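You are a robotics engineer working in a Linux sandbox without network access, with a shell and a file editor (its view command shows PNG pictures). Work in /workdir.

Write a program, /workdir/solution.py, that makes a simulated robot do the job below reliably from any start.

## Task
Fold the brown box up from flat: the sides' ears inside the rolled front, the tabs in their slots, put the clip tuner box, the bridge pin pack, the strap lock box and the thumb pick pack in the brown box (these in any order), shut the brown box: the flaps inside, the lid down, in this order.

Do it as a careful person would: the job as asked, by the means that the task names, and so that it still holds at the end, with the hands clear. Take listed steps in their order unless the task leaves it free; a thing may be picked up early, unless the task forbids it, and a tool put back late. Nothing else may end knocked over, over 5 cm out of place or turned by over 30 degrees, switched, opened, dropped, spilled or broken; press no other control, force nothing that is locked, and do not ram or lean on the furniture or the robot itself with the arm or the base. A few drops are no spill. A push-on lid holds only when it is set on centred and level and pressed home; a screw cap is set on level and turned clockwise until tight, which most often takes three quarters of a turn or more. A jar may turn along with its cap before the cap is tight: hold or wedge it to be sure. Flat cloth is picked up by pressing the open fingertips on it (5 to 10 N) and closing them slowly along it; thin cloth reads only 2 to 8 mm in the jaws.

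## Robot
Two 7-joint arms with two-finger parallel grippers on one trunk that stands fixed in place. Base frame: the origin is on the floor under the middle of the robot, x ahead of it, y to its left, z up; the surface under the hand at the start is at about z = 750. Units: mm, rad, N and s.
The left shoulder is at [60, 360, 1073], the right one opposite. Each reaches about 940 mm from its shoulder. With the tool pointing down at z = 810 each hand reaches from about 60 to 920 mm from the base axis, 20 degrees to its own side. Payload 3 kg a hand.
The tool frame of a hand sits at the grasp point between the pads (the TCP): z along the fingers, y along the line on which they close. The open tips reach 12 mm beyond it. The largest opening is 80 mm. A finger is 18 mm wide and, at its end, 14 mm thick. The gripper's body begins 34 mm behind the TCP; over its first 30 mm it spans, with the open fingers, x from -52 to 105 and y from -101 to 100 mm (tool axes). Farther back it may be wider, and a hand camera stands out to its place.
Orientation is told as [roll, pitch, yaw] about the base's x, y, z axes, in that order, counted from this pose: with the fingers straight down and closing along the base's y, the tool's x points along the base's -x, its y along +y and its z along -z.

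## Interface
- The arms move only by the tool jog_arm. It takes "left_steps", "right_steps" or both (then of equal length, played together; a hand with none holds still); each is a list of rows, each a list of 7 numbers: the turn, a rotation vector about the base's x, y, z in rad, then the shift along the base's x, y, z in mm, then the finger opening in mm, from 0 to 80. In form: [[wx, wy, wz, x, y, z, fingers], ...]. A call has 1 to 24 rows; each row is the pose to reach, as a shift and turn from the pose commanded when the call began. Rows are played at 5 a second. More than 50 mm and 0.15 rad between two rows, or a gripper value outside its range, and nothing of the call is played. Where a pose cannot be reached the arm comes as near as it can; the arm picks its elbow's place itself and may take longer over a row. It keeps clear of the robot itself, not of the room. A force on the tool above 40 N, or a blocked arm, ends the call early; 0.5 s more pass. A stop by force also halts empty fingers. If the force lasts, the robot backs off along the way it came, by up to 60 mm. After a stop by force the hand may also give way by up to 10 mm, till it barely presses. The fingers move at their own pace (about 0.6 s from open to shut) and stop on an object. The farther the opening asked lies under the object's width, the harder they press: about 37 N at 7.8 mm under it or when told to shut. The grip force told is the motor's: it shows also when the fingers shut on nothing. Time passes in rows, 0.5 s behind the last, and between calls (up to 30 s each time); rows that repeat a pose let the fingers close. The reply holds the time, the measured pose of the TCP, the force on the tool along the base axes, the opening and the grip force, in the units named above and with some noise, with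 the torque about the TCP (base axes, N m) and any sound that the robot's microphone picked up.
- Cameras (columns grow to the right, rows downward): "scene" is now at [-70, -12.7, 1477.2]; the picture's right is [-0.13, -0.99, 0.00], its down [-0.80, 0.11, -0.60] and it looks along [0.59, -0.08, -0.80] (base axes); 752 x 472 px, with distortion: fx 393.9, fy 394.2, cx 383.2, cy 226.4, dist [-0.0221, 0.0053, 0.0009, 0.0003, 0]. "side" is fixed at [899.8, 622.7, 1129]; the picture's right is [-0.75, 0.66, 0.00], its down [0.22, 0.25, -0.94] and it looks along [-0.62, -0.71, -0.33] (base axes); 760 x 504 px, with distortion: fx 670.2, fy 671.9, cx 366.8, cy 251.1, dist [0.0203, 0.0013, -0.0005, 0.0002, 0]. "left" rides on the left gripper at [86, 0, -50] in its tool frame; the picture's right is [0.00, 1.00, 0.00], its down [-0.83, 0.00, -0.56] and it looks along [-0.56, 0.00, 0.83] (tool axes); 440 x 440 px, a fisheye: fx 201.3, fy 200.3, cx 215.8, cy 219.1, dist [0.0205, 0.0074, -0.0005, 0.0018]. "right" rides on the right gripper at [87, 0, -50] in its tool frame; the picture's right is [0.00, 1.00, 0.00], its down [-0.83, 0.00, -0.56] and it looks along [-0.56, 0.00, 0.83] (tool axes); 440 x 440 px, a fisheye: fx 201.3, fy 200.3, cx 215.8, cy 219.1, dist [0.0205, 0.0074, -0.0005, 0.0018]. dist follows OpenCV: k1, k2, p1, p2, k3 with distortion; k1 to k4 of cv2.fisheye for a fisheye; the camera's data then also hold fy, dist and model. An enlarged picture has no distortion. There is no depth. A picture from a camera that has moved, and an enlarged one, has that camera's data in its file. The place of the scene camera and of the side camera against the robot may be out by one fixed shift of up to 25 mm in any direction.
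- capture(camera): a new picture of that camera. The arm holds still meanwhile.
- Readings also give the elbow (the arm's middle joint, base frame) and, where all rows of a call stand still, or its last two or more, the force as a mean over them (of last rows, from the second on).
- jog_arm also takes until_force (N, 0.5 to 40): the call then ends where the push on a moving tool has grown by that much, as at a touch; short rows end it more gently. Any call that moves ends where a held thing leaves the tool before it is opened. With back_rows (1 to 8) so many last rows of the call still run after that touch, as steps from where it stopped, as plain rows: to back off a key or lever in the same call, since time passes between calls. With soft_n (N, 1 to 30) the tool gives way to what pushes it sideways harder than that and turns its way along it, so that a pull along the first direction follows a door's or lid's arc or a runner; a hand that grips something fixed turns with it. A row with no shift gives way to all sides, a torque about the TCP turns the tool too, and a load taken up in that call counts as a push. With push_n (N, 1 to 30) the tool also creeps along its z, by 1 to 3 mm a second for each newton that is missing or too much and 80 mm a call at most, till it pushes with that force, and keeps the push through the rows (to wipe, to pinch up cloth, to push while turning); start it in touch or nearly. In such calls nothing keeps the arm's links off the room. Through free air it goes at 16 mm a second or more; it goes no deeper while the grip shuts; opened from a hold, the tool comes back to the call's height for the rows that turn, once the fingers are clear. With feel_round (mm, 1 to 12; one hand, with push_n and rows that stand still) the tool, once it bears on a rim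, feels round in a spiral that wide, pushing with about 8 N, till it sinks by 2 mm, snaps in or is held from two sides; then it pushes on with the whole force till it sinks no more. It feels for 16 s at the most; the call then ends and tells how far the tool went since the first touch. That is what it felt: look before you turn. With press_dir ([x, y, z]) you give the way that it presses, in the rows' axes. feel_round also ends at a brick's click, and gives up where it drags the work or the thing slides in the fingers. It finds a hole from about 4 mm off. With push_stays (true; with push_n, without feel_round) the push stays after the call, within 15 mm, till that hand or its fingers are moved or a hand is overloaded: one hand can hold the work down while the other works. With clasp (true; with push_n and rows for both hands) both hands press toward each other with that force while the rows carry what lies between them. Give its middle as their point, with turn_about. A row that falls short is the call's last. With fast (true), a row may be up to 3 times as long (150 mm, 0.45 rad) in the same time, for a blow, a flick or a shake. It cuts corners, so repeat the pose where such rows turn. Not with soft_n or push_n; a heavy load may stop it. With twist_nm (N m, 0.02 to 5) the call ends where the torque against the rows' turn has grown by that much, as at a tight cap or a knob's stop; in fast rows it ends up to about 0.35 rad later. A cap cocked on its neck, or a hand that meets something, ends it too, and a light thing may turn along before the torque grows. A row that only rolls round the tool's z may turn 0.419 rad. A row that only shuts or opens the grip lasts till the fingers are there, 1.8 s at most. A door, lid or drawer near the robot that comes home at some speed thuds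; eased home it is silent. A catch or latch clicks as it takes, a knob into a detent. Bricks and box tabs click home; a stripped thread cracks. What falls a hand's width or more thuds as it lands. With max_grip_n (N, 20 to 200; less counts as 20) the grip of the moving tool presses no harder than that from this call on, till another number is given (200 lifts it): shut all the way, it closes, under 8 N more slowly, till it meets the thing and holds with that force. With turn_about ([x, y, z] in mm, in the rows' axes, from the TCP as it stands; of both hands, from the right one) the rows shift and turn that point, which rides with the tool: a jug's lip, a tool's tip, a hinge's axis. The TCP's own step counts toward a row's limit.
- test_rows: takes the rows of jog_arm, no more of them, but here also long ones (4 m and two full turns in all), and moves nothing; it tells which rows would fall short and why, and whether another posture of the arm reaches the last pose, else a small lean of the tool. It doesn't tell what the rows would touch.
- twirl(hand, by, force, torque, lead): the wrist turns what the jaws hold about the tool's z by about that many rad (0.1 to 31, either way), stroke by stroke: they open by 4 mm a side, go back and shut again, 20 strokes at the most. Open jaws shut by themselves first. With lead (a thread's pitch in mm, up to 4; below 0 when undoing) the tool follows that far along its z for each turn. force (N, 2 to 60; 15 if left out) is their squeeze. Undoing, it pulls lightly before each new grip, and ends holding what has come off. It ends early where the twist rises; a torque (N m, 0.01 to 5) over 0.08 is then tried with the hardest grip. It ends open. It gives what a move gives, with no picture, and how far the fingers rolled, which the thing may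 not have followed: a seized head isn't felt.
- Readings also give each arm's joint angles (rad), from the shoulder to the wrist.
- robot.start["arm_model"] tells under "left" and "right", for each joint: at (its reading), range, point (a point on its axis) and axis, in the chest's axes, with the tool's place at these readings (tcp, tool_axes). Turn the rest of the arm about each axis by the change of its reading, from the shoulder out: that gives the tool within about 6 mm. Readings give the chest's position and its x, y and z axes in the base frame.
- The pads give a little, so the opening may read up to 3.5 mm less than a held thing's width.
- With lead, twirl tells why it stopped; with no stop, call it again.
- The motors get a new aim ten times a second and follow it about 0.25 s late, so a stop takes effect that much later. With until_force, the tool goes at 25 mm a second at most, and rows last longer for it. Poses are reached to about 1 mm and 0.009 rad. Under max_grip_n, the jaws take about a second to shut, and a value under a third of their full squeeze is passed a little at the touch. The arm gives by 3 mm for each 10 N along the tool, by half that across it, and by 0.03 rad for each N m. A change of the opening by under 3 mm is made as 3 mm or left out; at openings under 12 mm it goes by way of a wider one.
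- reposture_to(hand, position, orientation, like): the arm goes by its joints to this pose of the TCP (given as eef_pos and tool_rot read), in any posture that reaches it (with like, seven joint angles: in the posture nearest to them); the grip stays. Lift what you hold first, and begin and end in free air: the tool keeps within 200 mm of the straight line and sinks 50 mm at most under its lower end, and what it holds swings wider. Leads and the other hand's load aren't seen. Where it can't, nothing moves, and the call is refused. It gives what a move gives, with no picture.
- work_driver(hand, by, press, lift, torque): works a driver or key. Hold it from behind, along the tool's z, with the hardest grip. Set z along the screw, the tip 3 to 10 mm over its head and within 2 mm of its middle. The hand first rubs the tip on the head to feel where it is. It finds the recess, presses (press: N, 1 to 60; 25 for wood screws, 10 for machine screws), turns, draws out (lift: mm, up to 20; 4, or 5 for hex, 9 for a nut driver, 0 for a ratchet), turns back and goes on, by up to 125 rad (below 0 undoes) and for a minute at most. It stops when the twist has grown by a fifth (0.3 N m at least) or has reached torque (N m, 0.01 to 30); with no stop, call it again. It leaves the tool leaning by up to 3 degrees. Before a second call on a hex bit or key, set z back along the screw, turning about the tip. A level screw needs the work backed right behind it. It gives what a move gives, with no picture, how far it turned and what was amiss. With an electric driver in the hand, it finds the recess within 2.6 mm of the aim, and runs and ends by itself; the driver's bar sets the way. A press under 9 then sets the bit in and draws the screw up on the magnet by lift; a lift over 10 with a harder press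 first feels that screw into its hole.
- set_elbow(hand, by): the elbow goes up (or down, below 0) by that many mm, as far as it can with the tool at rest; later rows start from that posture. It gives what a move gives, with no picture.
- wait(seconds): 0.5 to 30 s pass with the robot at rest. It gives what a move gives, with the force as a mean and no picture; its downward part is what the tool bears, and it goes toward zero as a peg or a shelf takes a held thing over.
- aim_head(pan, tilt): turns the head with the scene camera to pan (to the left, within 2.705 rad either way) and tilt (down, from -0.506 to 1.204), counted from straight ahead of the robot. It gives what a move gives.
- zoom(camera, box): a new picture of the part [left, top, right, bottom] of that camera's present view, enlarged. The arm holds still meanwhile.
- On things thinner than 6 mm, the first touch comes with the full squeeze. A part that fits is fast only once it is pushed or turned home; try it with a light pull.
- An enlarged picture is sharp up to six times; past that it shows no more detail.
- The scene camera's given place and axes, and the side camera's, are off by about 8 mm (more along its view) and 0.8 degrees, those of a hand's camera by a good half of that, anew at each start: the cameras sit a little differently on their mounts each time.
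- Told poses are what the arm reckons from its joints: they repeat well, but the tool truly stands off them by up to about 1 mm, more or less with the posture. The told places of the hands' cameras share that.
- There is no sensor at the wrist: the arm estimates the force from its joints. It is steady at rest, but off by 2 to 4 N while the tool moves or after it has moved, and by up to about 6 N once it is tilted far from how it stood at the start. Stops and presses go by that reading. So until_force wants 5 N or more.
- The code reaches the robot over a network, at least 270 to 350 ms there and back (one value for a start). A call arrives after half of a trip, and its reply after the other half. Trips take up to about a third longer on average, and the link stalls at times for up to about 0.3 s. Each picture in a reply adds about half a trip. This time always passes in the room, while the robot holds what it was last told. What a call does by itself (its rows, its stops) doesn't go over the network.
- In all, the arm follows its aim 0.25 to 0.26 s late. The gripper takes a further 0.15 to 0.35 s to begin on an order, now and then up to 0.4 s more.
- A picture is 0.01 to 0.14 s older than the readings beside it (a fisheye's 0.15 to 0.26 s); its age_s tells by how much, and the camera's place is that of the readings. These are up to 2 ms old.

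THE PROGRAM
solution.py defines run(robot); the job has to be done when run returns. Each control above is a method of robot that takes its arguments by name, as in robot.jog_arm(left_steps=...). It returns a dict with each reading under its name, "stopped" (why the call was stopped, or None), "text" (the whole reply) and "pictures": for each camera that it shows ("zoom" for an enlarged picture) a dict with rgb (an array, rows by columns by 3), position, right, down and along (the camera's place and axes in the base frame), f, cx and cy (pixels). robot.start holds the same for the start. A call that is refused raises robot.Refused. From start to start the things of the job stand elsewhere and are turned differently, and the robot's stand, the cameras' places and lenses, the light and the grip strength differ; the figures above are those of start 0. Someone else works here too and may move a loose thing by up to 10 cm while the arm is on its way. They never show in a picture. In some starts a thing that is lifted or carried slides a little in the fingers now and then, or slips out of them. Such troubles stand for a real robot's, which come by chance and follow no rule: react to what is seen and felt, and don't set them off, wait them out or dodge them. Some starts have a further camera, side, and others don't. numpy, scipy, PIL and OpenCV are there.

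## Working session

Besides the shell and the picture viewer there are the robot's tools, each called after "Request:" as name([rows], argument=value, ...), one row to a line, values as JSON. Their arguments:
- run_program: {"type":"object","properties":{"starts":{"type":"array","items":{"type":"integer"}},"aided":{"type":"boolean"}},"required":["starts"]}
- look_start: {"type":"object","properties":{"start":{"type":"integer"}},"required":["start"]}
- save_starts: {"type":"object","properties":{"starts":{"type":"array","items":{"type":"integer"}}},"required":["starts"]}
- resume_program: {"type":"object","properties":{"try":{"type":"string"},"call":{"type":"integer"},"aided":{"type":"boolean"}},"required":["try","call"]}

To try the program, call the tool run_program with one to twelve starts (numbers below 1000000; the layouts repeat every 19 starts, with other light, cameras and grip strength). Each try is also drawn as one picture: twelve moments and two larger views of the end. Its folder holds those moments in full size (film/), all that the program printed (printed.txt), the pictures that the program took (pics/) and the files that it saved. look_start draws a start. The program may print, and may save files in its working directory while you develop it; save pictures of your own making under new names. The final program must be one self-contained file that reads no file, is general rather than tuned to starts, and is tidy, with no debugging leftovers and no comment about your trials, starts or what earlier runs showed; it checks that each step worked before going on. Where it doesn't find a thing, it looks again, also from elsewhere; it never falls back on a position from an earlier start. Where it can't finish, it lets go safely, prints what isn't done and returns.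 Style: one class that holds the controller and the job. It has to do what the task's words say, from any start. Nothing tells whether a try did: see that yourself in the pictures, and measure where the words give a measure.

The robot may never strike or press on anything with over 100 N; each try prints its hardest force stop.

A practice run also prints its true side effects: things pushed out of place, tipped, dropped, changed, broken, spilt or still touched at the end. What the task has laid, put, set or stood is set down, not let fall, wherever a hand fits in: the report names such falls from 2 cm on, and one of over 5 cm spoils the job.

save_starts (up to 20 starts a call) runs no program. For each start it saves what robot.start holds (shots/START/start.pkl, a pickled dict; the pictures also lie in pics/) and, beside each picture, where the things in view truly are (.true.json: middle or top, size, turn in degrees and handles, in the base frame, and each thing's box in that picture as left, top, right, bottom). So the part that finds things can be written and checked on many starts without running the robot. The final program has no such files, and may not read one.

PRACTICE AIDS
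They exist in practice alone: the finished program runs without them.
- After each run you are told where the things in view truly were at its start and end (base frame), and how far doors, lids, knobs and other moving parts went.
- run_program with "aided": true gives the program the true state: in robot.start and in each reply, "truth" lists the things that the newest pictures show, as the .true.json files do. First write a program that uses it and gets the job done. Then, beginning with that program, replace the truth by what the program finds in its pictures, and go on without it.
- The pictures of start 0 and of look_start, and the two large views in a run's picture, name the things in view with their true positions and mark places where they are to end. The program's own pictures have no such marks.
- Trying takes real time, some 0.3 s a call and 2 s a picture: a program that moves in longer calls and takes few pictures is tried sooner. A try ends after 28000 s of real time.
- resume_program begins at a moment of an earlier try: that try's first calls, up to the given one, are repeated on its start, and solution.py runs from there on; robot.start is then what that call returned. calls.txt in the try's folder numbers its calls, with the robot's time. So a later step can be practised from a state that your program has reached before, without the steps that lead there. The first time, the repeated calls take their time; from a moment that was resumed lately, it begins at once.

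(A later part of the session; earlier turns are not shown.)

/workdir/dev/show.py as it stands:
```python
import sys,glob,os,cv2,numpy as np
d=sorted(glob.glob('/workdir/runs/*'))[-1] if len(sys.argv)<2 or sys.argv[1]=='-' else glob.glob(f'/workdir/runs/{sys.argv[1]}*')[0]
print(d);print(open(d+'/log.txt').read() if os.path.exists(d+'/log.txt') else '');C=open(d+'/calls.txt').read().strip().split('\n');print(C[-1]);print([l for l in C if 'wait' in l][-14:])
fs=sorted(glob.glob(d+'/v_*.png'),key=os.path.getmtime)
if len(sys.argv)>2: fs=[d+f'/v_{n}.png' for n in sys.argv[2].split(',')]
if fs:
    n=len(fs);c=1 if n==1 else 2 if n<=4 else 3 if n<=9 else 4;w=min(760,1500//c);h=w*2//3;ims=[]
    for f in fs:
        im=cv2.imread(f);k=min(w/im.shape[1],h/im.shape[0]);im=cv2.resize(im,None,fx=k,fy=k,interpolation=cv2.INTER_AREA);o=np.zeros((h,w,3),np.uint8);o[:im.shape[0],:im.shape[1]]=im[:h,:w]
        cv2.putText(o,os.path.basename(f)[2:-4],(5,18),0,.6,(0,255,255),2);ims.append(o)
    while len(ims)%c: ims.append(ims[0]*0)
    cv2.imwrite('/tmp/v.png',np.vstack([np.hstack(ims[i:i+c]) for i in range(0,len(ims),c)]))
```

Request:
run_program(starts=[35,4,7,12,13,14,18,9], aided=true)

```text
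start 35: the program ran to its end; ended at 828 s after 362 calls; force stops 0; side effects: none; picture: runs/080_start35/film.png
truly, at the start (base frame, mm): brown box middle [571.0, -3.0, 751.0], turned -35.0 degrees; clip tuner box middle [318.0, -154.0, 759.0], turned -103.0 degrees; brown box inside top [572.0, -2.0, 753.0], turned -35.0 degrees; bridge pin pack middle [843.0, 287.0, 758.0], turned 110.0 degrees; strap lock box middle [451.0, -298.0, 759.0], turned -110.0 degrees; thumb pick pack middle [867.0, 167.0, 758.0], turned -116.0 degrees; microfibre cloth middle [626.0, -345.0, 753.0], its own corners [[610.0, -171.0, 753.0], [456.0, -354.0, 754.0], [640.0, -511.0, 753.0], [793.0, -328.0, 753.0]], 100% lying open; brown box right front ear middle [580.0, -154.0, 751.0], turned to -0.0 degrees (shut 90.0, open 0.0); marker pen middle [725.0, -103.0, 759.0], turned -144.0 degrees; brown box left lid wing middle [636.0, 234.0, 751.0], turned to 0.0 degrees (shut 90.0, open 0.0); brown box left back ear middle [561.0, 146.0, 751.0], turned to 0.0 degrees (shut 90.0, open 0.0); brown box inner wall middle [471.0, -145.0, 751.0], turned to 0.0 degrees (shut 90.0, open 0.0); brown box wall top middle [487.0, -122.0, 751.0], turned to -0.0 degrees (shut 90.0, open 0.0); brown box front wall middle [504.0, -99.0, 751.0], turned to -0.0 degrees (shut 90.0, open 0.0); brown box right side middle [648.0, -58.0, 751.0], turned to -0.0 degrees (shut 90.0, open 0.0); felt oiling block middle [808.0, -129.0, 763.0], turned -27.0 degrees
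truly, at the end (base frame, mm): brown box middle [477.0, -37.0, 751.0], turned -44.0 degrees; clip tuner box middle [438.0, -46.0, 762.0], turned 136.0 degrees; brown box inside top [478.0, -36.0, 753.0], turned -44.0 degrees; bridge pin pack middle [485.0, -82.0, 761.0], turned 47.0 degrees; strap lock box middle [527.0, -26.0, 762.0], turned 137.0 degrees; thumb pick pack middle [479.0, 10.0, 761.0], turned -133.0 degrees; brown box wall top middle [415.0, -101.0, 802.0], turned to 81.8 degrees (shut 90.0, open 0.0); brown box right front ear middle [444.0, -129.0, 777.0], turned to 89.6 degrees (shut 90.0, open 0.0); brown box front wall middle [413.0, -103.0, 777.0], turned to 89.5 degrees (shut 90.0, open 0.0); brown box inner wall middle [418.0, -98.0, 778.0], turned to 97.3 degrees (shut 90.0, open 0.0); brown box lid flap middle [421.0, -95.0, 776.0], turned to 85.7 degrees (shut 90.0, open 0.0); brown box left front ear middle [387.0, -73.0, 777.0], turned to 89.6 degrees (shut 90.0, open 0.0); brown box lid middle [482.0, -32.0, 799.0], turned to 94.1 degrees (shut 90.0, open 0.0); brown box right side middle [527.0, -85.0, 777.0], turned to 89.6 degrees (shut 90.0, open 0.0); brown box right lid wing middle [527.0, -79.0, 779.0], turned to 87.9 degrees (shut 90.0, open 0.0); cross screwdriver middle [930.0, 88.0, 765.0], turned -142.0 degrees
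truly, parts that move: brown box right front ear turns from 90 (shut) to 0 (open) degrees: -0 at the start, -68.5 to 90.2 on the way, 89.6 at the end; brown box left lid wing turns from 90 (shut) to 0 (open) degrees: 0 at the start, -0.1 to 158.3 on the way, 87.9 at the end; brown box left back ear turns from 90 (shut) to 0 (open) degrees: 0 at the start, -55.7 to 172 on the way, 89.7 at the end; brown box inner wall turns from 90 (shut) to 0 (open) degrees: 0 at the start, 0 to 103.3 on the way, 97.3 at the end; brown box wall top turns from 90 (shut) to 0 (open) degrees: -0 at the start, -0 to 96.4 on the way, 81.8 at the end; brown box front wall turns from 90 (shut) to 0 (open) degrees: -0 at the start, -0.1 to 90.6 on the way, 89.5 at the end; brown box right side turns from 90 (shut) to 0 (open) degrees: -0 at the start, -0 to 158.4 on the way, 89.6 at the end; brown box lid flap turns from 90 (shut) to 0 (open) degrees: 0 at the start, -0.3 to 104.9 on the way, 85.7 at the end

start 4: the program ran to its end; ended at 783 s after 362 calls; force stops 0; side effects: none; picture: runs/080_start4/film.png
truly, at the start (base frame, mm): brown box middle [405.0, -122.0, 751.0], turned -8.0 degrees; clip tuner box middle [350.0, -391.0, 759.0], turned -67.0 degrees; brown box inside top [405.0, -121.0, 753.0], turned -8.0 degrees; bridge pin pack middle [314.0, 287.0, 758.0], turned -81.0 degrees; strap lock box middle [472.0, -397.0, 759.0], turned -11.0 degrees; thumb pick pack middle [420.0, 306.0, 758.0], turned -63.0 degrees; brown box right lid wing middle [519.0, 96.0, 751.0], turned to 0.0 degrees (shut 90.0, open 0.0); brown box lid middle [435.0, 104.0, 751.0], turned to 0.0 degrees (shut 90.0, open 0.0); brown box right back ear middle [513.0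, -19.0, 751.0], turned to 0.0 degrees (shut 90.0, open 0.0); brown box back wall middle [420.0, -6.0, 751.0], turned to -0.0 degrees (shut 90.0, open 0.0); brown box left lid wing middle [352.0, 118.0, 751.0], turned to 0.0 degrees (shut 90.0, open 0.0); cross screwdriver middle [595.0, 170.0, 765.0], turned -97.0 degrees; brown box lid flap middle [449.0, 210.0, 751.0], turned to 0.0 degrees (shut 90.0, open 0.0); brown box left back ear middle [327.0, 5.0, 751.0], turned to 0.0 degrees (shut 90.0, open 0.0); brown box right front ear middle [482.0, -251.0, 751.0], turned to -0.0 degrees (shut 90.0, open 0.0); felt polishing block middle [680.0, 20.0, 763.0], turned -18.0 degrees
truly, at the end (base frame, mm): brown box middle [436.0, -88.0, 751.0], turned -1.0 degrees; clip tuner box middle [413.0, -119.0, 762.0], turned 179.0 degrees; brown box inside top [436.0, -87.0, 753.0], turned -1.0 degrees; bridge pin pack middle [472.0, -115.0, 761.0], turned -91.0 degrees; strap lock box middle [461.0, -47.0, 762.0], turned 0.0 degrees; thumb pick pack middle [403.0, -50.0, 761.0], turned -93.0 degrees; brown box wall top middle [435.0, -177.0, 802.0], turned to 83.2 degrees (shut 90.0, open 0.0); brown box right front ear middle [475.0, -177.0, 777.0], turned to 89.6 degrees (shut 90.0, open 0.0); brown box front wall middle [435.0, -180.0, 777.0], turned to 89.5 degrees (shut 90.0, open 0.0); brown box inner wall middle [435.0, -173.0, 778.0], turned to 96.0 degrees (shut 90.0, open 0.0); brown box lid flap middle [435.0, -169.0, 777.0], turned to 87.3 degrees (shut 90.0, open 0.0); brown box left front ear middle [395.0, -176.0, 777.0], turned to 89.6 degrees (shut 90.0, open 0.0); brown box lid middle [436.0, -82.0, 799.0], turned to 92.7 degrees (shut 90.0, open 0.0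); cross screwdriver middle [595.0, 170.0, 765.0], turned -97.0 degrees; brown box right side middle [505.0, -89.0, 777.0], turned to 89.9 degrees (shut 90.0, open 0.0); brown box right lid wing middle [502.0, -86.0, 780.0], turned to 87.9 degrees (shut 90.0, open 0.0)
truly, parts that move: brown box right lid wing turns from 90 (shut) to 0 (open) degrees: 0 at the start, -0.1 to 160.7 on the way, 87.9 at the end; brown box lid turns from 90 (shut) to 0 (open) degrees: 0 at the start, -0.1 to 92.7 on the way, 92.7 at the end; brown box right back ear turns from 90 (shut) to 0 (open) degrees: 0 at the start, -56 to 91.1 on the way, 90.2 at the end; brown box back wall turns from 90 (shut) to 0 (open) degrees: -0 at the start, -2.5 to 90.5 on the way, 88.8 at the end; brown box left lid wing turns from 90 (shut) to 0 (open) degrees: 0 at the start, -0.1 to 158.5 on the way, 87.9 at the end; brown box lid flap turns from 90 (shut) to 0 (open) degrees: 0 at the start, -0.8 to 109.7 on the way, 87.3 at the end; brown box left back ear turns from 90 (shut) to 0 (open) degrees: 0 at the start, -62.7 to 172 on the way, 92.8 at the end; brown box right front ear turns from 90 (shut) to 0 (open) degrees: -0 at the start, -57.9 to 90.1 on the way, 89.6 at the end
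Trouble while trying to fold the far side: out of reach

start 7: the program ran to its end; ended at 831 s after 380 calls; force stops 1, the hardest at 40 N; side effects: none; picture: runs/080_start7/film.png
truly, at the start (base frame, mm): brown box middle [380.0, -32.0, 751.0], turned 13.0 degrees; clip tuner box middle [329.0, -283.0, 759.0], turned -60.0 degrees; brown box inside top [380.0, -30.0, 753.0], turned 13.0 degrees; bridge pin pack middle [331.0, 388.0, 758.0], turned 23.0 degrees; strap lock box middle [520.0, -325.0, 759.0], turned -98.0 degrees; thumb pick pack middle [502.0, 308.0, 758.0], turned -118.0 degrees; microfibre cloth middle [687.0, -252.0, 753.0], its own corners [[552.0, -140.0, 753.0], [573.0, -378.0, 754.0], [814.0, -359.0, 753.0], [793.0, -121.0, 753.0]], 100% lying open; largest hex key middle [677.0, 280.0, 765.0], turned to -0.0 degrees (shut 0.0, open 180.0); second hex key middle [683.0, 286.0, 765.0], turned to -0.0 degrees (shut 0.0, open 180.0); third hex key middle [687.0, 291.0, 765.0], turned to -0.0 degrees (shut 0.0, open 180.0); cross screwdriver middle [595.0, 270.0, 765.0], turned -97.0 degrees; smallest hex key middle [691.0, 297.0, 765.0], turned to -0.0 degrees (shut 0.0, open 180.0); folding hex key set middle [685.0, 280.0, 761.0], turned -78.0 degrees; felt polishing block middle [680.0, 120.0, 763.0], turned -18.0 degrees; brown box right front ear middle [498.0, -125.0, 751.0], turned to -0.0 degrees (shut 90.0, open 0.0); brown box inner wall middle [419.0, -201.0, 751.0], turned to 0.0 degrees (shut 90.0, open 0.0)
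truly, at the end (base frame, mm): brown box middle [436.0, -45.0, 751.0], turned -1.0 degrees; clip tuner box middle [412.0, -76.0, 762.0], turned 179.0 degrees; brown box inside top [436.0, -43.0, 753.0], turned -1.0 degrees; bridge pin pack middle [471.0, -71.0, 761.0], turned 89.0 degrees; strap lock box middle [461.0, -3.0, 762.0], turned 179.0 degrees; thumb pick pack middle [402.0, -8.0, 761.0], turned -92.0 degrees; brown box wall top middle [435.0, -134.0, 802.0], turned to 89.1 degrees (shut 90.0, open 0.0); brown box right front ear middle [474.0, -134.0, 777.0], turned to 89.6 degrees (shut 90.0, open 0.0); brown box front wall middle [435.0, -137.0, 777.0], turned to 89.4 degrees (shut 90.0, open 0.0); brown box inner wall middle [435.0, -130.0, 777.0], turned to 90.1 degrees (shut 90.0, open 0.0); brown box lid flap middle [435.0, -126.0, 775.0], turned to 87.1 degrees (shut 90.0, open 0.0); brown box left front ear middle [395.0, -133.0, 777.0], turned to 89.6 degrees (shut 90.0, open 0.0); cross screwdriver middle [595.0, 270.0, 765.0], turned -97.0 degrees; rusty stripped screw middle [609.0, 419.0, 753.0], turned 39.0 degrees; brown box lid middle [436.0, -39.0, 799.0], turned to 92.9 degrees (shut 90.0, open 0.0); brown box right side middle [505.0, -46.0, 777.0], turned to 89.9 degrees (shut 90.0, open 0.0)
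truly, parts that move: largest hex key turns from 0 (shut) to 180 (open) degrees: -0 at the start, -0 to -0 on the way, -0 at the end; second hex key turns from 0 (shut) to 180 (open) degrees: -0 at the start, -0 to -0 on the way, -0 at the end; third hex key turns from 0 (shut) to 180 (open) degrees: -0 at the start, -0 to -0 on the way, -0 at the end; smallest hex key turns from 0 (shut) to 180 (open) degrees: -0 at the start, -0 to -0 on the way, -0 at the end; brown box right front ear turns from 90 (shut) to 0 (open) degrees: -0 at the start, -56.5 to 90.8 on the way, 89.6 at the end; brown box inner wall turns from 90 (shut) to 0 (open) degrees: 0 at the start, 0 to 104 on the way, 90.1 at the end; brown box wall top turns from 90 (shut) to 0 (open) degrees: -0 at the start, -0 to 98 on the way, 89.1 at the end; brown box right lid wing turns from 90 (shut) to 0 (open) degrees: 0 at the start, -0.1 to 160.5 on the way, 87.9 at the end
Trouble while trying to bring the blank to the bench's edge: stopped in row 7 (right hand): the force on the tool passed its limit at 40 N (the readings are from after the stop); the commanded pose is now the measured one
Trouble while trying to fold the near wing: stopped in row 1 (left hand): the arm was blocked (arm near the robot's body); the commanded pose is now the measured one
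Trouble while trying to fold the near wing: stopped in row 1 (left hand): the arm was blocked (arm near the robot's body); the commanded pose is now the measured one

start 12: the program ran to its end; ended at 229 s after 102 calls; force stops 6, the hardest at 50 N; side effects: marker was pushed out of place; picture: runs/080_start12/film.png
truly, at the start (base frame, mm): brown box middle [420.0, -62.0, 751.0], turned 22.0 degrees; clip tuner box middle [366.0, -329.0, 759.0], turned -98.0 degrees; brown box inside top [419.0, -61.0, 753.0], turned 22.0 degrees; bridge pin pack middle [402.0, 389.0, 758.0], turned -78.0 degrees; strap lock box middle [443.0, -328.0, 759.0], turned -145.0 degrees; thumb pick pack middle [488.0, 381.0, 758.0], turned 160.0 degrees; microfibre cloth middle [687.0, -252.0, 753.0], its own corners [[552.0, -140.0, 753.0], [573.0, -378.0, 754.0], [814.0, -359.0, 753.0], [793.0, -121.0, 753.0]], 100% lying open; brown box right lid wing middle [411.0, 184.0, 751.0], turned to 0.0 degrees (shut 90.0, open 0.0); cross screwdriver middle [595.0, 270.0, 765.0], turned -97.0 degrees; brown box right back ear middle [463.0, 81.0, 751.0], turned to 0.0 degrees (shut 90.0, open 0.0); felt polishing block middle [680.0, 120.0, 763.0], turned -18.0 degrees; brown box inner wall middle [485.0, -223.0, 751.0], turned to 0.0 degrees (shut 90.0, open 0.0); largest hex key middle [677.0, 280.0, 765.0], turned to -0.0 degrees (shut 0.0, open 180.0); second hex key middle [683.0, 286.0, 765.0], turned to -0.0 degrees (shut 0.0, open 180.0); brown box wall top middle [474.0, -197.0, 751.0], turned to -0.0 degrees (shut 90.0, open 0.0); brown box lid middle [334.0, 149.0, 751.0], turned to 0.0 degrees (shut 90.0, open 0.0)
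truly, at the end (base frame, mm): brown box middle [420.0, -62.0, 751.0], turned 22.0 degrees; clip tuner box middle [383.0, -341.0, 759.0], turned -86.0 degrees; brown box inside top [419.0, -61.0, 753.0], turned 22.0 degrees; bridge pin pack middle [402.0, 389.0, 758.0], turned -78.0 degrees; strap lock box middle [445.0, -331.0, 759.0], turned 179.0 degrees; thumb pick pack middle [488.0, 381.0, 758.0], turned 160.0 degrees; brown box inner wall middle [485.0, -223.0, 751.0], turned to 0.0 degrees (shut 90.0, open 0.0); brown box wall top middle [474.0, -197.0, 751.0], turned to -0.0 degrees (shut 90.0, open 0.0); brown box front wall middle [464.0, -171.0, 751.0], turned to -0.0 degrees (shut 90.0, open 0.0); brown box left front ear middle [377.0, -207.0, 751.0], turned to -0.0 degrees (shut 90.0, open 0.0); cross screwdriver middle [595.0, 270.0, 765.0], turned -97.0 degrees; brown box right front ear middle [551.0, -136.0, 751.0], turned to -0.0 degrees (shut 90.0, open 0.0); brown box right lid wing middle [411.0, 184.0, 751.0], turned to 0.0 degrees (shut 90.0, open 0.0); rusty stripped screw middle [609.0, 419.0, 753.0], turned 39.0 degrees; brown box lid flap middle [294.0, 248.0, 751.0], turned to 0.0 degrees (shut 90.0, open 0.0); brown box left side middle [333.0, -98.0, 751.0], turned to -0.0 degrees (shut 90.0, open 0.0)
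truly, parts that move: brown box right lid wing turns from 90 (shut) to 0 (open) degrees: 0 at the start, 0 to 0 on the way, 0 at the end; brown box right back ear turns from 90 (shut) to 0 (open) degrees: 0 at the start, 0 to 0 on the way, 0 at the end; brown box inner wall turns from 90 (shut) to 0 (open) degrees: 0 at the start, 0 to 0 on the way, 0 at the end; largest hex key turns from 0 (shut) to 180 (open) degrees: -0 at the start, -0 to -0 on the way, -0 at the end; second hex key turns from 0 (shut) to 180 (open) degrees: -0 at the start, -0 to -0 on the way, -0 at the end; brown box wall top turns from 90 (shut) to 0 (open) degrees: -0 at the start, -0 to -0 on the way, -0 at the end; brown box lid turns from 90 (shut) to 0 (open) degrees: 0 at the start, 0 to 0 on the way, 0 at the end; brown box left front ear turns from 90 (shut) to 0 (open) degrees: -0 at the start, -0 to -0 on the way, -0 at the end
Trouble while trying to bring the blank to the bench's edge: stopped in row 4 (right hand): the force on the tool passed its limit at 40 N (the readings are from after the stop); the commanded pose is now the measured one
Trouble while trying to bring the blank to the bench's edge: stopped in row 8 (right hand): the force on the tool passed its limit at 43 N (the readings are from after the stop); the commanded pose is now the measured one
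Trouble while trying to bring the blank to the bench's edge: stopped in row 7 (right hand): the force on the tool passed its limit at 42 N (the readings are from after the stop); the commanded pose is now the measured one
Trouble while trying to bring the blank to the bench's edge: stopped in row 4 (right hand): the force on the tool passed its limit at 40 N (the readings are from after the stop); the commanded pose is now the measured one
Trouble while trying to bring the blank to the bench's edge: stopped in row 7 (right hand): the force on the tool passed its limit at 42 N (the readings are from after the stop); the commanded pose is now the measured one
Trouble while trying to bring the blank to the bench's edge: stopped in row 5 (right hand): the force on the tool passed its limit at 50 N (the readings are from after the stop); the commanded pose is now the measured one
Not done: folding the box up, packing the goods, shutting the box (could not bring the blank to the bench's edge).

start 13: the program ran to its end; ended at 745 s after 350 calls; force stops 0; side effects: none; picture: runs/080_start13/film.png
truly, at the start (base frame, mm): brown box middle [484.0, -3.0, 751.0], turned -16.0 degrees; clip tuner box middle [422.0, -279.0, 759.0], turned -117.0 degrees; brown box inside top [484.0, -1.0, 753.0], turned -16.0 degrees; bridge pin pack middle [376.0, 395.0, 758.0], turned -102.0 degrees; strap lock box middle [545.0, -337.0, 759.0], turned -34.0 degrees; thumb pick pack middle [379.0, 243.0, 758.0], turned -132.0 degrees; brown box left lid wing middle [467.0, 243.0, 751.0], turned to 0.0 degrees (shut 90.0, open 0.0); brown box right front ear middle [541.0, -142.0, 751.0], turned to 0.0 degrees (shut 90.0, open 0.0); brown box lid middle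 [547.0, 216.0, 751.0], turned to 0.0 degrees (shut 90.0, open 0.0); brown box lid flap middle [577.0, 319.0, 751.0], turned to 0.0 degrees (shut 90.0, open 0.0); brown box left back ear middle [426.0, 135.0, 751.0], turned to 0.0 degrees (shut 90.0, open 0.0); brown box wall top middle [443.0, -143.0, 751.0], turned to -0.0 degrees (shut 90.0, open 0.0); brown box inner wall middle [435.0, -169.0, 751.0], turned to -0.0 degrees (shut 90.0, open 0.0); brown box front wall middle [451.0, -115.0, 751.0], turned to -0.0 degrees (shut 90.0, open 0.0); brown box back wall middle [516.0, 109.0, 751.0], turned to -0.0 degrees (shut 90.0, open 0.0); cross screwdriver middle [645.0, 270.0, 765.0], turned -97.0 degrees
truly, at the end (base frame, mm): brown box middle [462.0, -7.0, 751.0], turned -1.0 degrees; clip tuner box middle [437.0, -38.0, 762.0], turned 179.0 degrees; brown box inside top [462.0, -6.0, 753.0], turned -1.0 degrees; bridge pin pack middle [495.0, -33.0, 761.0], turned -90.0 degrees; strap lock box middle [490.0, 35.0, 762.0], turned -180.0 degrees; thumb pick pack middle [429.0, 32.0, 761.0], turned -89.0 degrees; brown box wall top middle [461.0, -96.0, 802.0], turned to 83.5 degrees (shut 90.0, open 0.0); brown box right front ear middle [500.0, -96.0, 777.0], turned to 89.6 degrees (shut 90.0, open 0.0); brown box front wall middle [461.0, -99.0, 777.0], turned to 89.5 degrees (shut 90.0, open 0.0); brown box inner wall middle [461.0, -92.0, 778.0], turned to 95.6 degrees (shut 90.0, open 0.0); brown box lid flap middle [461.0, -88.0, 776.0], turned to 87.5 degrees (shut 90.0, open 0.0); brown box left front ear middle [421.0, -95.0, 777.0], turned to 89.6 degrees (shut 90.0, open 0.0); cross screwdriver middle [630.0, 273.0, 765.0], turned -118.0 degrees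; rusty stripped screw middle [659.0, 419.0, 753.0], turned 39.0 degrees; brown box lid middle [462.0, -2.0, 799.0], turned to 92.6 degrees (shut 90.0, open 0.0); brown box right side middle [531.0, -8.0, 777.0], turned to 89.9 degrees (shut 90.0, open 0.0)
truly, parts that move: brown box left lid wing turns from 90 (shut) to 0 (open) degrees: 0 at the start, 0 to 158.9 on the way, 87.9 at the end; brown box right front ear turns from 90 (shut) to 0 (open) degrees: 0 at the start, -57.2 to 90.1 on the way, 89.6 at the end; brown box lid turns from 90 (shut) to 0 (open) degrees: 0 at the start, -2.9 to 92.6 on the way, 92.6 at the end; brown box lid flap turns from 90 (shut) to 0 (open) degrees: 0 at the start, 0 to 115.5 on the way, 87.5 at the end; brown box left back ear turns from 90 (shut) to 0 (open) degrees: 0 at the start, -60.2 to 172 on the way, 89.7 at the end; brown box wall top turns from 90 (shut) to 0 (open) degrees: -0 at the start, -0 to 97.3 on the way, 83.5 at the end; brown box inner wall turns from 90 (shut) to 0 (open) degrees: -0 at the start, -0 to 109.7 on the way, 95.6 at the end; brown box front wall turns from 90 (shut) to 0 (open) degrees: -0 at the start, -0.1 to 90.5 on the way, 89.5 at the end
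Trouble while trying to pack the strap lock box: the strap lock box has moved

start 14: the program ran to its end; ended at 828 s after 394 calls; force stops 4, the hardest at 58 N; side effects: none; picture: runs/080_start14/film.png
truly, at the start (base frame, mm): brown box middle [407.0, -157.0, 751.0], turned 22.0 degrees; clip tuner box middle [381.0, -415.0, 759.0], turned -102.0 degrees; brown box inside top [407.0, -155.0, 753.0], turned 22.0 degrees; bridge pin pack middle [408.0, 244.0, 758.0], turned -83.0 degrees; strap lock box middle [508.0, -412.0, 759.0], turned -11.0 degrees; thumb pick pack middle [488.0, 210.0, 758.0], turned -82.0 degrees; cross screwdriver middle [595.0, 170.0, 765.0], turned -97.0 degrees; largest hex key middle [676.0, 181.0, 765.0], turned to -0.0 degrees (shut 0.0, open 180.0); second hex key middle [682.0, 186.0, 765.0], turned to -0.0 degrees (shut 0.0, open 180.0); third hex key middle [687.0, 192.0, 765.0], turned to -0.0 degrees (shut 0.0, open 180.0); folding hex key set middle [685.0, 180.0, 761.0], turned -78.0 degrees; smallest hex key middle [691.0, 198.0, 765.0], turned to -0.0 degrees (shut 0.0, open 180.0); felt polishing block middle [680.0, 20.0, 763.0], turned -18.0 degrees; felt oiling block middle [662.0, -70.0, 763.0], turned 18.0 degrees; brown box inner wall middle [473.0, -317.0, 751.0], turned to 0.0 degrees (shut 90.0, open 0.0); brown box right back ear middle [451.0, -14.0, 751.0], turned to 0.0 degrees (shut 90.0, open 0.0)
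truly, at the end (base frame, mm): brown box middle [442.0, -90.0, 751.0], turned 5.0 degrees; clip tuner box middle [421.0, -122.0, 762.0], turned -174.0 degrees; brown box inside top [442.0, -89.0, 753.0], turned 5.0 degrees; bridge pin pack middle [481.0, -112.0, 761.0], turned -86.0 degrees; strap lock box middle [464.0, -46.0, 762.0], turned 4.0 degrees; thumb pick pack middle [405.0, -55.0, 761.0], turned -85.0 degrees; brown box wall top middle [449.0, -179.0, 802.0], turned to 79.3 degrees (shut 90.0, open 0.0); brown box lid flap middle [425.0, 124.0, 941.0], turned to 61.9 degrees (shut 90.0, open 0.0); brown box front wall middle [450.0, -182.0, 777.0], turned to 89.5 degrees (shut 90.0, open 0.0); brown box right front ear middle [489.0, -175.0, 777.0], turned to 89.6 degrees (shut 90.0, open 0.0); brown box inner wall middle [449.0, -175.0, 778.0], turned to 99.7 degrees (shut 90.0, open 0.0); brown box left front ear middle [409.0, -182.0, 777.0], turned to 89.8 degrees (shut 90.0, open 0.0); brown box right lid wing middle [495.0, 80.0, 862.0], turned to 86.2 degrees (shut 90.0, open 0.0); brown box lid middle [428.0, 90.0, 849.0], turned to 30.3 degrees (shut 90.0, open 0.0); cross screwdriver middle [595.0, 170.0, 765.0], turned -97.0 degrees; guitar pick middle [618.0, 386.0, 752.0], turned -60.0 degrees
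truly, parts that move: largest hex key turns from 0 (shut) to 180 (open) degrees: -0 at the start, -0 to -0 on the way, -0 at the end; second hex key turns from 0 (shut) to 180 (open) degrees: -0 at the start, -0 to -0 on the way, -0 at the end; third hex key turns from 0 (shut) to 180 (open) degrees: -0 at the start, -0 to -0 on the way, -0 at the end; smallest hex key turns from 0 (shut) to 180 (open) degrees: -0 at the start, -0 to -0 on the way, -0 at the end; brown box inner wall turns from 90 (shut) to 0 (open) degrees: 0 at the start, 0 to 108.5 on the way, 99.7 at the end; brown box right back ear turns from 90 (shut) to 0 (open) degrees: 0 at the start, -56 to 100 on the way, 99.1 at the end; brown box right lid wing turns from 90 (shut) to 0 (open) degrees: 0 at the start, 0 to 160.5 on the way, 86.2 at the end; brown box left front ear turns from 90 (shut) to 0 (open) degrees: -0 at the start, -61.7 to 154.4 on the way, 89.8 at the end
Trouble while trying to pack the clip tuner box: the clip tuner box has moved
Trouble while trying to swing the lid over: stopped in row 5 (left hand): the force on the tool passed its limit at 56 N (the readings are from after the stop); the commanded pose is now the measured one
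Trouble while trying to swing the lid over: stopped in row 5 (left hand): the force on the tool passed its limit at 58 N (the readings are from after the stop); the commanded pose is now the measured one
Trouble while trying to swing the lid over: stopped in row 5 (left hand): the force on the tool passed its limit at 46 N (the readings are from after the stop); the commanded pose is now the measured one
Trouble while trying to swing the lid over: stopped in row 5 (left hand): the force on the tool passed its limit at 48 N (the readings are from after the stop); the commanded pose is now the measured one
Not done: shutting the box (could not swing the lid over).

start 18: the program ran to its end; ended at 233 s after 98 calls; force stops 0; side effects: none; picture: runs/080_start18/film.png
truly, at the start (base frame, mm): brown box middle [390.0, -227.0, 751.0], turned -6.0 degrees; clip tuner box middle [344.0, -484.0, 759.0], turned -90.0 degrees; brown box inside top [391.0, -225.0, 753.0], turned -6.0 degrees; bridge pin pack middle [355.0, 253.0, 758.0], turned -90.0 degrees; strap lock box middle [512.0, -483.0, 759.0], turned -106.0 degrees; thumb pick pack middle [509.0, 228.0, 758.0], turned -118.0 degrees; cross screwdriver middle [595.0, 120.0, 765.0], turned -97.0 degrees; brown box right lid wing middle [497.0, -4.0, 751.0], turned to 0.0 degrees (shut 90.0, open 0.0); brown box inner wall middle [373.0, -399.0, 751.0], turned to 0.0 degrees (shut 90.0, open 0.0); brown box right front ear middle [472.0, -353.0, 751.0], turned to -0.0 degrees (shut 90.0, open 0.0); largest hex key middle [676.0, 131.0, 765.0], turned to -0.0 degrees (shut 0.0, open 180.0); felt polishing block middle [680.0, -30.0, 763.0], turned -18.0 degrees; second hex key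 middle [682.0, 136.0, 765.0], turned to -0.0 degrees (shut 0.0, open 180.0); brown box wall top middle [376.0, -371.0, 751.0], turned to -0.0 degrees (shut 90.0, open 0.0); third hex key middle [687.0, 142.0, 765.0], turned to -0.0 degrees (shut 0.0, open 180.0); folding hex key set middle [685.0, 130.0, 761.0], turned -78.0 degrees
truly, at the end (base frame, mm): brown box middle [392.0, -88.0, 752.0], turned 1.0 degrees; clip tuner box middle [364.0, -492.0, 759.0], turned -114.0 degrees; brown box inside top [392.0, -86.0, 753.0], turned 1.0 degrees; bridge pin pack middle [388.0, 326.0, 758.0], turned -179.0 degrees; strap lock box middle [512.0, -483.0, 759.0], turned -106.0 degrees; thumb pick pack middle [536.0, 305.0, 758.0], turned -89.0 degrees; brown box left back ear middle [304.0, 27.0, 769.0], turned to 0.2 degrees (shut 90.0, open 0.0); brown box left side middle [305.0, -89.0, 769.0], turned to 43.2 degrees (shut 90.0, open 0.0); brown box back wall middle [391.0, 29.0, 751.0], turned to -0.0 degrees (shut 90.0, open 0.0); brown box left lid wing middle [306.0, 143.0, 752.0], turned to 0.0 degrees (shut 90.0, open 0.0); brown box left front ear middle [306.0, -206.0, 769.0], turned to 0.0 degrees (shut 90.0, open 0.0); brown box lid middle [390.0, 140.0, 751.0], turned to 0.0 degrees (shut 90.0, open 0.0); brown box lid flap middle [389.0, 247.0, 752.0], turned to 0.0 degrees (shut 90.0, open 0.0); brown box right back ear middle [485.0, 29.0, 752.0], turned to 0.1 degrees (shut 90.0, open 0.0); brown box front wall middle [393.0, -205.0, 752.0], turned to -0.0 degrees (shut 90.0, open 0.0); brown box right side middle [486.0, -87.0, 752.0], turned to 0.1 degrees (shut 90.0, open 0.0)
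truly, parts that move: brown box right lid wing turns from 90 (shut) to 0 (open) degrees: 0 at the start, 0 to 0 on the way, 0 at the end; brown box inner wall turns from 90 (shut) to 0 (open) degrees: 0 at the start, 0 to 0 on the way, 0 at the end; brown box right front ear turns from 90 (shut) to 0 (open) degrees: -0 at the start, -0 to 0.1 on the way, 0.1 at the end; largest hex key turns from 0 (shut) to 180 (open) degrees: -0 at the start, -0 to -0 on the way, -0 at the end; second hex key turns from 0 (shut) to 180 (open) degrees: -0 at the start, -0 to -0 on the way, -0 at the end; brown box wall top turns from 90 (shut) to 0 (open) degrees: -0 at the start, -0 to -0 on the way, 0 at the end; third hex key turns from 0 (shut) to 180 (open) degrees: -0 at the start, -0 to -0 on the way, -0 at the end; brown box front wall turns from 90 (shut) to 0 (open) degrees: -0 at the start, -0 to -0 on the way, -0 at the end
Trouble while trying to push the blank back: the right hand does not come free
Not done: folding the box up, packing the goods, shutting the box (the right hand does not come free).

start 9: the program ran to its end; ended at 223 s after 100 calls; force stops 0; side effects: none; picture: runs/080_start9/film.png
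truly, at the start (base frame, mm): brown box middle [602.0, -53.0, 751.0], turned -11.0 degrees; clip tuner box middle [561.0, -379.0, 759.0], turned -51.0 degrees; brown box inside top [602.0, -51.0, 753.0], turned -11.0 degrees; bridge pin pack middle [575.0, 362.0, 758.0], turned -77.0 degrees; strap lock box middle [705.0, -387.0, 759.0], turned 65.0 degrees; thumb pick pack middle [694.0, 354.0, 758.0], turned -164.0 degrees; brown box left lid wing middle [562.0, 190.0, 751.0], turned to 0.0 degrees (shut 90.0, open 0.0); brown box lid flap middle [664.0, 276.0, 751.0], turned to 0.0 degrees (shut 90.0, open 0.0); brown box lid middle [644.0, 171.0, 751.0], turned to 0.0 degrees (shut 90.0, open 0.0); brown box inner wall middle [570.0, -223.0, 751.0], turned to 0.0 degrees (shut 90.0, open 0.0); brown box wall top middle [575.0, -196.0, 751.0], turned to -0.0 degrees (shut 90.0, open 0.0); brown box left back ear middle [531.0, 79.0, 751.0], turned to 0.0 degrees (shut 90.0, open 0.0); brown box front wall middle [580.0, -168.0, 751.0], turned to -0.0 degrees (shut 90.0, open 0.0); brown box right front ear middle [673.0, -186.0, 751.0], turned to -0.0 degrees (shut 90.0, open 0.0); brown box right lid wing middle [728.0, 159.0, 751.0], turned to 0.0 degrees (shut 90.0, open 0.0); brown box back wall middle [624.0, 62.0, 751.0], turned to -0.0 degrees (shut 90.0, open 0.0)
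truly, at the end (base frame, mm): brown box middle [567.0, -55.0, 751.0], turned 1.0 degrees; clip tuner box middle [561.0, -379.0, 759.0], turned -51.0 degrees; brown box inside top [567.0, -53.0, 753.0], turned 1.0 degrees; bridge pin pack middle [575.0, 362.0, 758.0], turned -77.0 degrees; strap lock box middle [705.0, -387.0, 759.0], turned 65.0 degrees; thumb pick pack middle [694.0, 354.0, 758.0], turned -164.0 degrees; brown box right front ear middle [655.0, -171.0, 770.0], turned to 0.1 degrees (shut 90.0, open 0.0); brown box inner wall middle [570.0, -228.0, 753.0], turned to 0.0 degrees (shut 90.0, open 0.0); brown box wall top middle [569.0, -200.0, 752.0], turned to 0.0 degrees (shut 90.0, open 0.0); brown box lid flap middle [561.0, 280.0, 752.0], turned to 0.2 degrees (shut 90.0, open 0.0); brown box front wall middle [569.0, -171.0, 752.0], turned to 0.7 degrees (shut 90.0, open 0.0); brown box left front ear middle [482.0, -174.0, 769.0], turned to 0.0 degrees (shut 90.0, open 0.0); brown box right lid wing middle [646.0, 178.0, 758.0], turned to 17.4 degrees (shut 90.0, open 0.0); brown box lid middle [563.0, 174.0, 752.0], turned to -1.5 degrees (shut 90.0, open 0.0); brown box right side middle [653.0, -53.0, 770.0], turned to 47.6 degrees (shut 90.0, open 0.0); rusty stripped screw middle [809.0, 369.0, 753.0], turned 39.0 degrees
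truly, parts that move: brown box left lid wing turns from 90 (shut) to 0 (open) degrees: 0 at the start, 0 to 0.1 on the way, 0.1 at the end; brown box lid flap turns from 90 (shut) to 0 (open) degrees: 0 at the start, 0 to 0.2 on the way, 0.2 at the end; brown box lid turns from 90 (shut) to 0 (open) degrees: 0 at the start, -1.5 to 4.8 on the way, -1.5 at the end; brown box inner wall turns from 90 (shut) to 0 (open) degrees: 0 at the start, 0 to 0 on the way, 0 at the end; brown box wall top turns from 90 (shut) to 0 (open) degrees: -0 at the start, -0 to -0 on the way, 0 at the end; brown box left back ear turns from 90 (shut) to 0 (open) degrees: 0 at the start, 0 to 1.3 on the way, 1.3 at the end; brown box front wall turns from 90 (shut) to 0 (open) degrees: -0 at the start, -0 to 1.1 on the way, 0.7 at the end; brown box right front ear turns from 90 (shut) to 0 (open) degrees: -0 at the start, -0 to 0.1 on the way, 0.1 at the end
Trouble while trying to fold the near wing: out of reach
Trouble while trying to fold the near wing: out of reach
Trouble while trying to fold the near wing: out of reach
Not done: folding the box up, packing the goods, shutting the box (could not fold the near wing).
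```

```bash
cd /workdir/fin; cp -r /workdir/fin /workdir/fin_080; python3 show.py 080 12 | grep -v 'spot\|TROUB' | uniq | head -22 | cut -c1-190; python3 show.py 080 18 -t 12 | grep -v TROUB | uniq | cut -c1-210;  python3 show.py 080 9 -t 9 | grep -v TROUB | uniq | cut -c1-210;  python3 show.py 080 4 7 -g '  !|l\[' | uniq | cut -c1-210
```

```text
== 080_start12
 22.6 at(154,-62,22.0) err(-0.2,0.4,-0.2) q0.96 F2,1
  edge 265.9 -0.2 work(426,-74) 4
MARK #11 survey
  park slb from(-78,-255,13) to(-77,-260,-22) lean0
 69.9 at(154,-62,22.0) moved(-0,-0,0.0) err(-0.2,0.3,-0.2) q0.95 F2,3
  park ctb from(-148,-227,-29) to(-136,-247,-19) lean4
 103.2 at(154,-62,22.1) moved(0,0,0.0) err(-0.1,0.3,-0.1) q0.93 F2,2
  contacts (-131.8, 120) (133.3, -70)
  ! 112.7 skim:994 stopped in row 4 (right hand): the force on the tool passed its limit at 40 N (the reading
     l[-139  119   30] w0.0 F[ 0  0 -1] q[-0.2  0.8  1.1  2.5 -1.4  0.7  0.8] r[142 -71  30] w8.8 F[-1  1  2] q[-1.7 -0.9  2.2  2.   1.1  0.8 -2.1]
  shot 1 trouble fr=-0 to=-0 ba=-0 fs=-0 ffe=-0 ns=-0 nw=0 nbe=0 [ 0. -0.  1.] 0.0
 120.7 at(154,-62,22.1) moved(-0,0,-0.0) err(-0.3,0.3,-0.2) q0.96 F2,3
  contacts (-131.8, 120) (133.3, -70)
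  ! 130.8 skim:994 stopped in row 8 (right hand): the force on the tool passed its limit at 43 N (the reading
     l[-140  119   12] w0.0 F[1 1 0] q[-0.2  0.9  1.1  2.5 -1.5  0.7  0.9] r[147 -72  31] w0.0 F[1 0 0] q[-1.8 -0.9  2.3  2.   1.   0.8 -2.1]
  shot 2 trouble fr=-0 to=-0 ba=-0 fs=-0 ffe=-0 ns=-0 nw=0 nbe=0 [ 0. -0.  1.] 0.0
 140.3 at(154,-62,22.0) moved(0,0,-0.0) err(-0.0,0.4,-0.2) q0.95 F2,2
  contacts (-131.8, 120) (133.3, -70)
  ! 150.6 skim:994 stopped in row 7 (right hand): the force on the tool passed its limit at 42 N (the reading
     l[-140  119   12] w0.0 F[0 0 1] q[-0.3  0.9  1.1  2.5 -1.5  0.8  0.9] r[146 -72  30] w0.0 F[ 0 -2  1] q[-1.8 -0.9  2.2  2.   1.1  0.8 -2.1]
  shot 3 trouble fr=-0 to=-0 ba=-0 fs=-0 ffe=-0 ns=-0 nw=0 nbe=0 [ 0. -0.  1.] 0.0
== 080_start18
  ! 220.0 go_home:762 right hand out of reach, approached as far as the arm can: row 1 (row 1: the arm would meet the robot's body; short by 66.0 mm and 0.0 rad)
     l[-30 390 193] w79.9 F[-1 -1 -2] q[-1.8  1.   1.9  2.8 -1.1  1.2 -0.6] r[-150   70   33] w79.6 F[ 0  0 -2] q[-0.4 -1.7  1.8  2.6  1.8  1.5  0.2]
  ! 223.0 let_go:791 right hand out of reach, approached as far as the arm can: row 4 (row 4: the arm would meet the robot's body; short by 8.0 mm and 0.0 rad)
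     l[ 37 390 192] w79.9 F[-2  0 -2] q[-1.6  0.9  1.8  2.6 -1.   1.1 -0.7] r[-152   70   59] w79.6 F[ 0 -2 -1] q[-0.4 -1.7  1.7  2.6  1.8  1.5  0.2]
  ! 225.7 go_home:762 right hand out of reach, approached as far as the arm can: row 1 (row 1: the arm would meet the robot's body; short by 41.0 mm and 0.0 rad)
     l[ 38 390 237] w79.9 F[-1 -1  1] q[-1.7  0.9  1.9  2.5 -1.   1.2 -0.7] r[-152   70   59] w79.6 F[ 0 -1 -1] q[-0.4 -1.7  1.7  2.6  1.8  1.5  0.2]
  ! 228.2 let_go:791 right hand out of reach, approached as far as the arm can: row 2 (row 2: the arm would meet the robot's body; short by 11.0 mm and 0.0 rad)
     l[ 38 390 192] w79.9 F[-1 -1  0] q[-1.6  0.9  1.8  2.6 -1.   1.1 -0.7] r[-152   70   59] w79.6 F[ 0 -1 -1] q[-0.4 -1.7  1.7  2.6  1.8  1.5  0.2]
  ! 231.1 go_home:762 right hand out of reach, approached as far as the arm can: row 1 (row 1: the arm would meet the robot's body; short by 41.0 mm and 0.0 rad)
     l[ 37 390 237] w79.9 F[-1 -1  0] q[-1.7  0.9  1.9  2.5 -0.9  1.2 -0.7] r[-152   70   59] w79.6 F[ 0 -1 -1] q[-0.4 -1.7  1.7  2.6  1.8  1.5  0.2]
  shot 1 end fr=-0 ba=-0 li=0 fl=0 fs=0 fbe=0 ns=43 nw=0 nfe=0 nbe=0 [-34.  -0.   2.] 2.0
END 232.4 69
== 080_start9
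     l[-104  390  140] w59.9 F[2 0 0] q[-1.7  0.6  1.6  2.7 -1.   0.8  0.8] r[129  51  85] w0.0 F[ 0 -1  0] q[-2.5 -1.4  2.2  0.4  1.   1.8  0.3]
  shot 3 trouble ba=1 fl=0 fs=48 fw=17 ffe=0 fbe=1 nw=0 [-1. -1.  1.] 0.0
  ! 202.6 let_go:791 right hand out of reach, approached as far as the arm can: row 2 (row 2: the arm is stretched; short by 8.0 mm and 0.0 rad)
     l[-104  390  140] w59.9 F[ 2 -1 -1] q[-1.7  0.6  1.6  2.7 -1.   0.8  0.8] r[130  51  88] w0.0 F[-1  0  0] q[-2.5 -1.4  2.2  0.4  1.   1.8  0.3]
 212.5 at(101,-54,0.9) moved(-0,0,-0.0) err(1.0,1.0,-0.2) nw=2 q0.95 F2,2
  shot 4 end fr=1 to=0 in=0 li=-2 fl=0 fs=48 fw=17 ffe=0 nfe=0 [-1. -1.  1.] 0.0
END 222.3 51
== 080_start4
  ! 194.6 tilt:1065 right hand out of reach, approached as far as the arm can: row 10 (row 10: the arm would meet the robot's body; short by 14.0 mm and 0.035 rad)
     l[87 29 19] w79.9 F[-1  4 19] q[-0.3  1.4  1.2  1.7 -1.2  1.2 -1.8] r[-46  61 111] w0.0 F[-8  0  1] q[-0.4 -1.7  1.9  2.6  1.8  0.8  0.2]
  ! 202.9 go_home:763 right hand out of reach, approached as far as the arm can: row 1 (row 1: the arm would meet the robot's body; short by 28.0 mm and 0.175 rad)
     l[107 237 142] w79.7 F[ 1 -2 -2] q[-1.   1.1  1.5  2.3 -1.2  1.2 -1.6] r[-62  35 150] w0.0 F[-1  0  1] q[-0.4 -1.7  1.7  2.7  1.7  1.1  0.1]
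  ! 463.9 latch:1183 stopped in row 6 (right hand): the held thing left the tool; the commanded pose is now the
     l[ 69 133 117] w29.5 F[-2 -1  0] q[-0.8  1.1  1.3  2.3 -1.2  0.7 -0.3] r[  1 -71  25] w27.4 F[-1  1  1] q[-1.4 -0.8  2.1  2.5  1.4  0.7 -0.4]
  ! 482.0 latch:1191 heard: click, click
== 080_start7
  ! 112.6 skim:994 stopped in row 7 (right hand): the force on the tool passed its limit at 40 N (the reading
     l[-140  120   12] w0.0 F[-2  2  1] q[ 0.3  0.4  0.5  2.7 -1.2  0.2  0.6] r[  90 -162   12] w9.9 F[ 2  0 -1] q[-1.7 -0.8  2.2  2.3  1.2  0.7 -2.2]
  ! 282.6 tilt:1064 stopped in row 1 (left hand): the arm was blocked (arm near the robot's body); the command
     l[-82 225  74] w60.0 F[0 2 0] q[-1.   0.1  1.4  2.9 -0.7  0.2  1.1] r[134  61  75] w0.0 F[3 1 0] q[-1.8 -1.2  2.1  1.4  1.1  1.6  0. ]
  ! 302.3 tilt:1064 stopped in row 1 (left hand): the arm was blocked (arm near the robot's body); the command
     l[-82 225  75] w60.0 F[-2 -2 -1] q[-1.   0.1  1.4  2.9 -0.7  0.2  1.1] r[134  61  74] w0.0 F[ 2  0 -1] q[-1.8 -1.2  2.1  1.4  1.1  1.6  0.1]
  ! 526.7 latch:1191 heard: click, click
```

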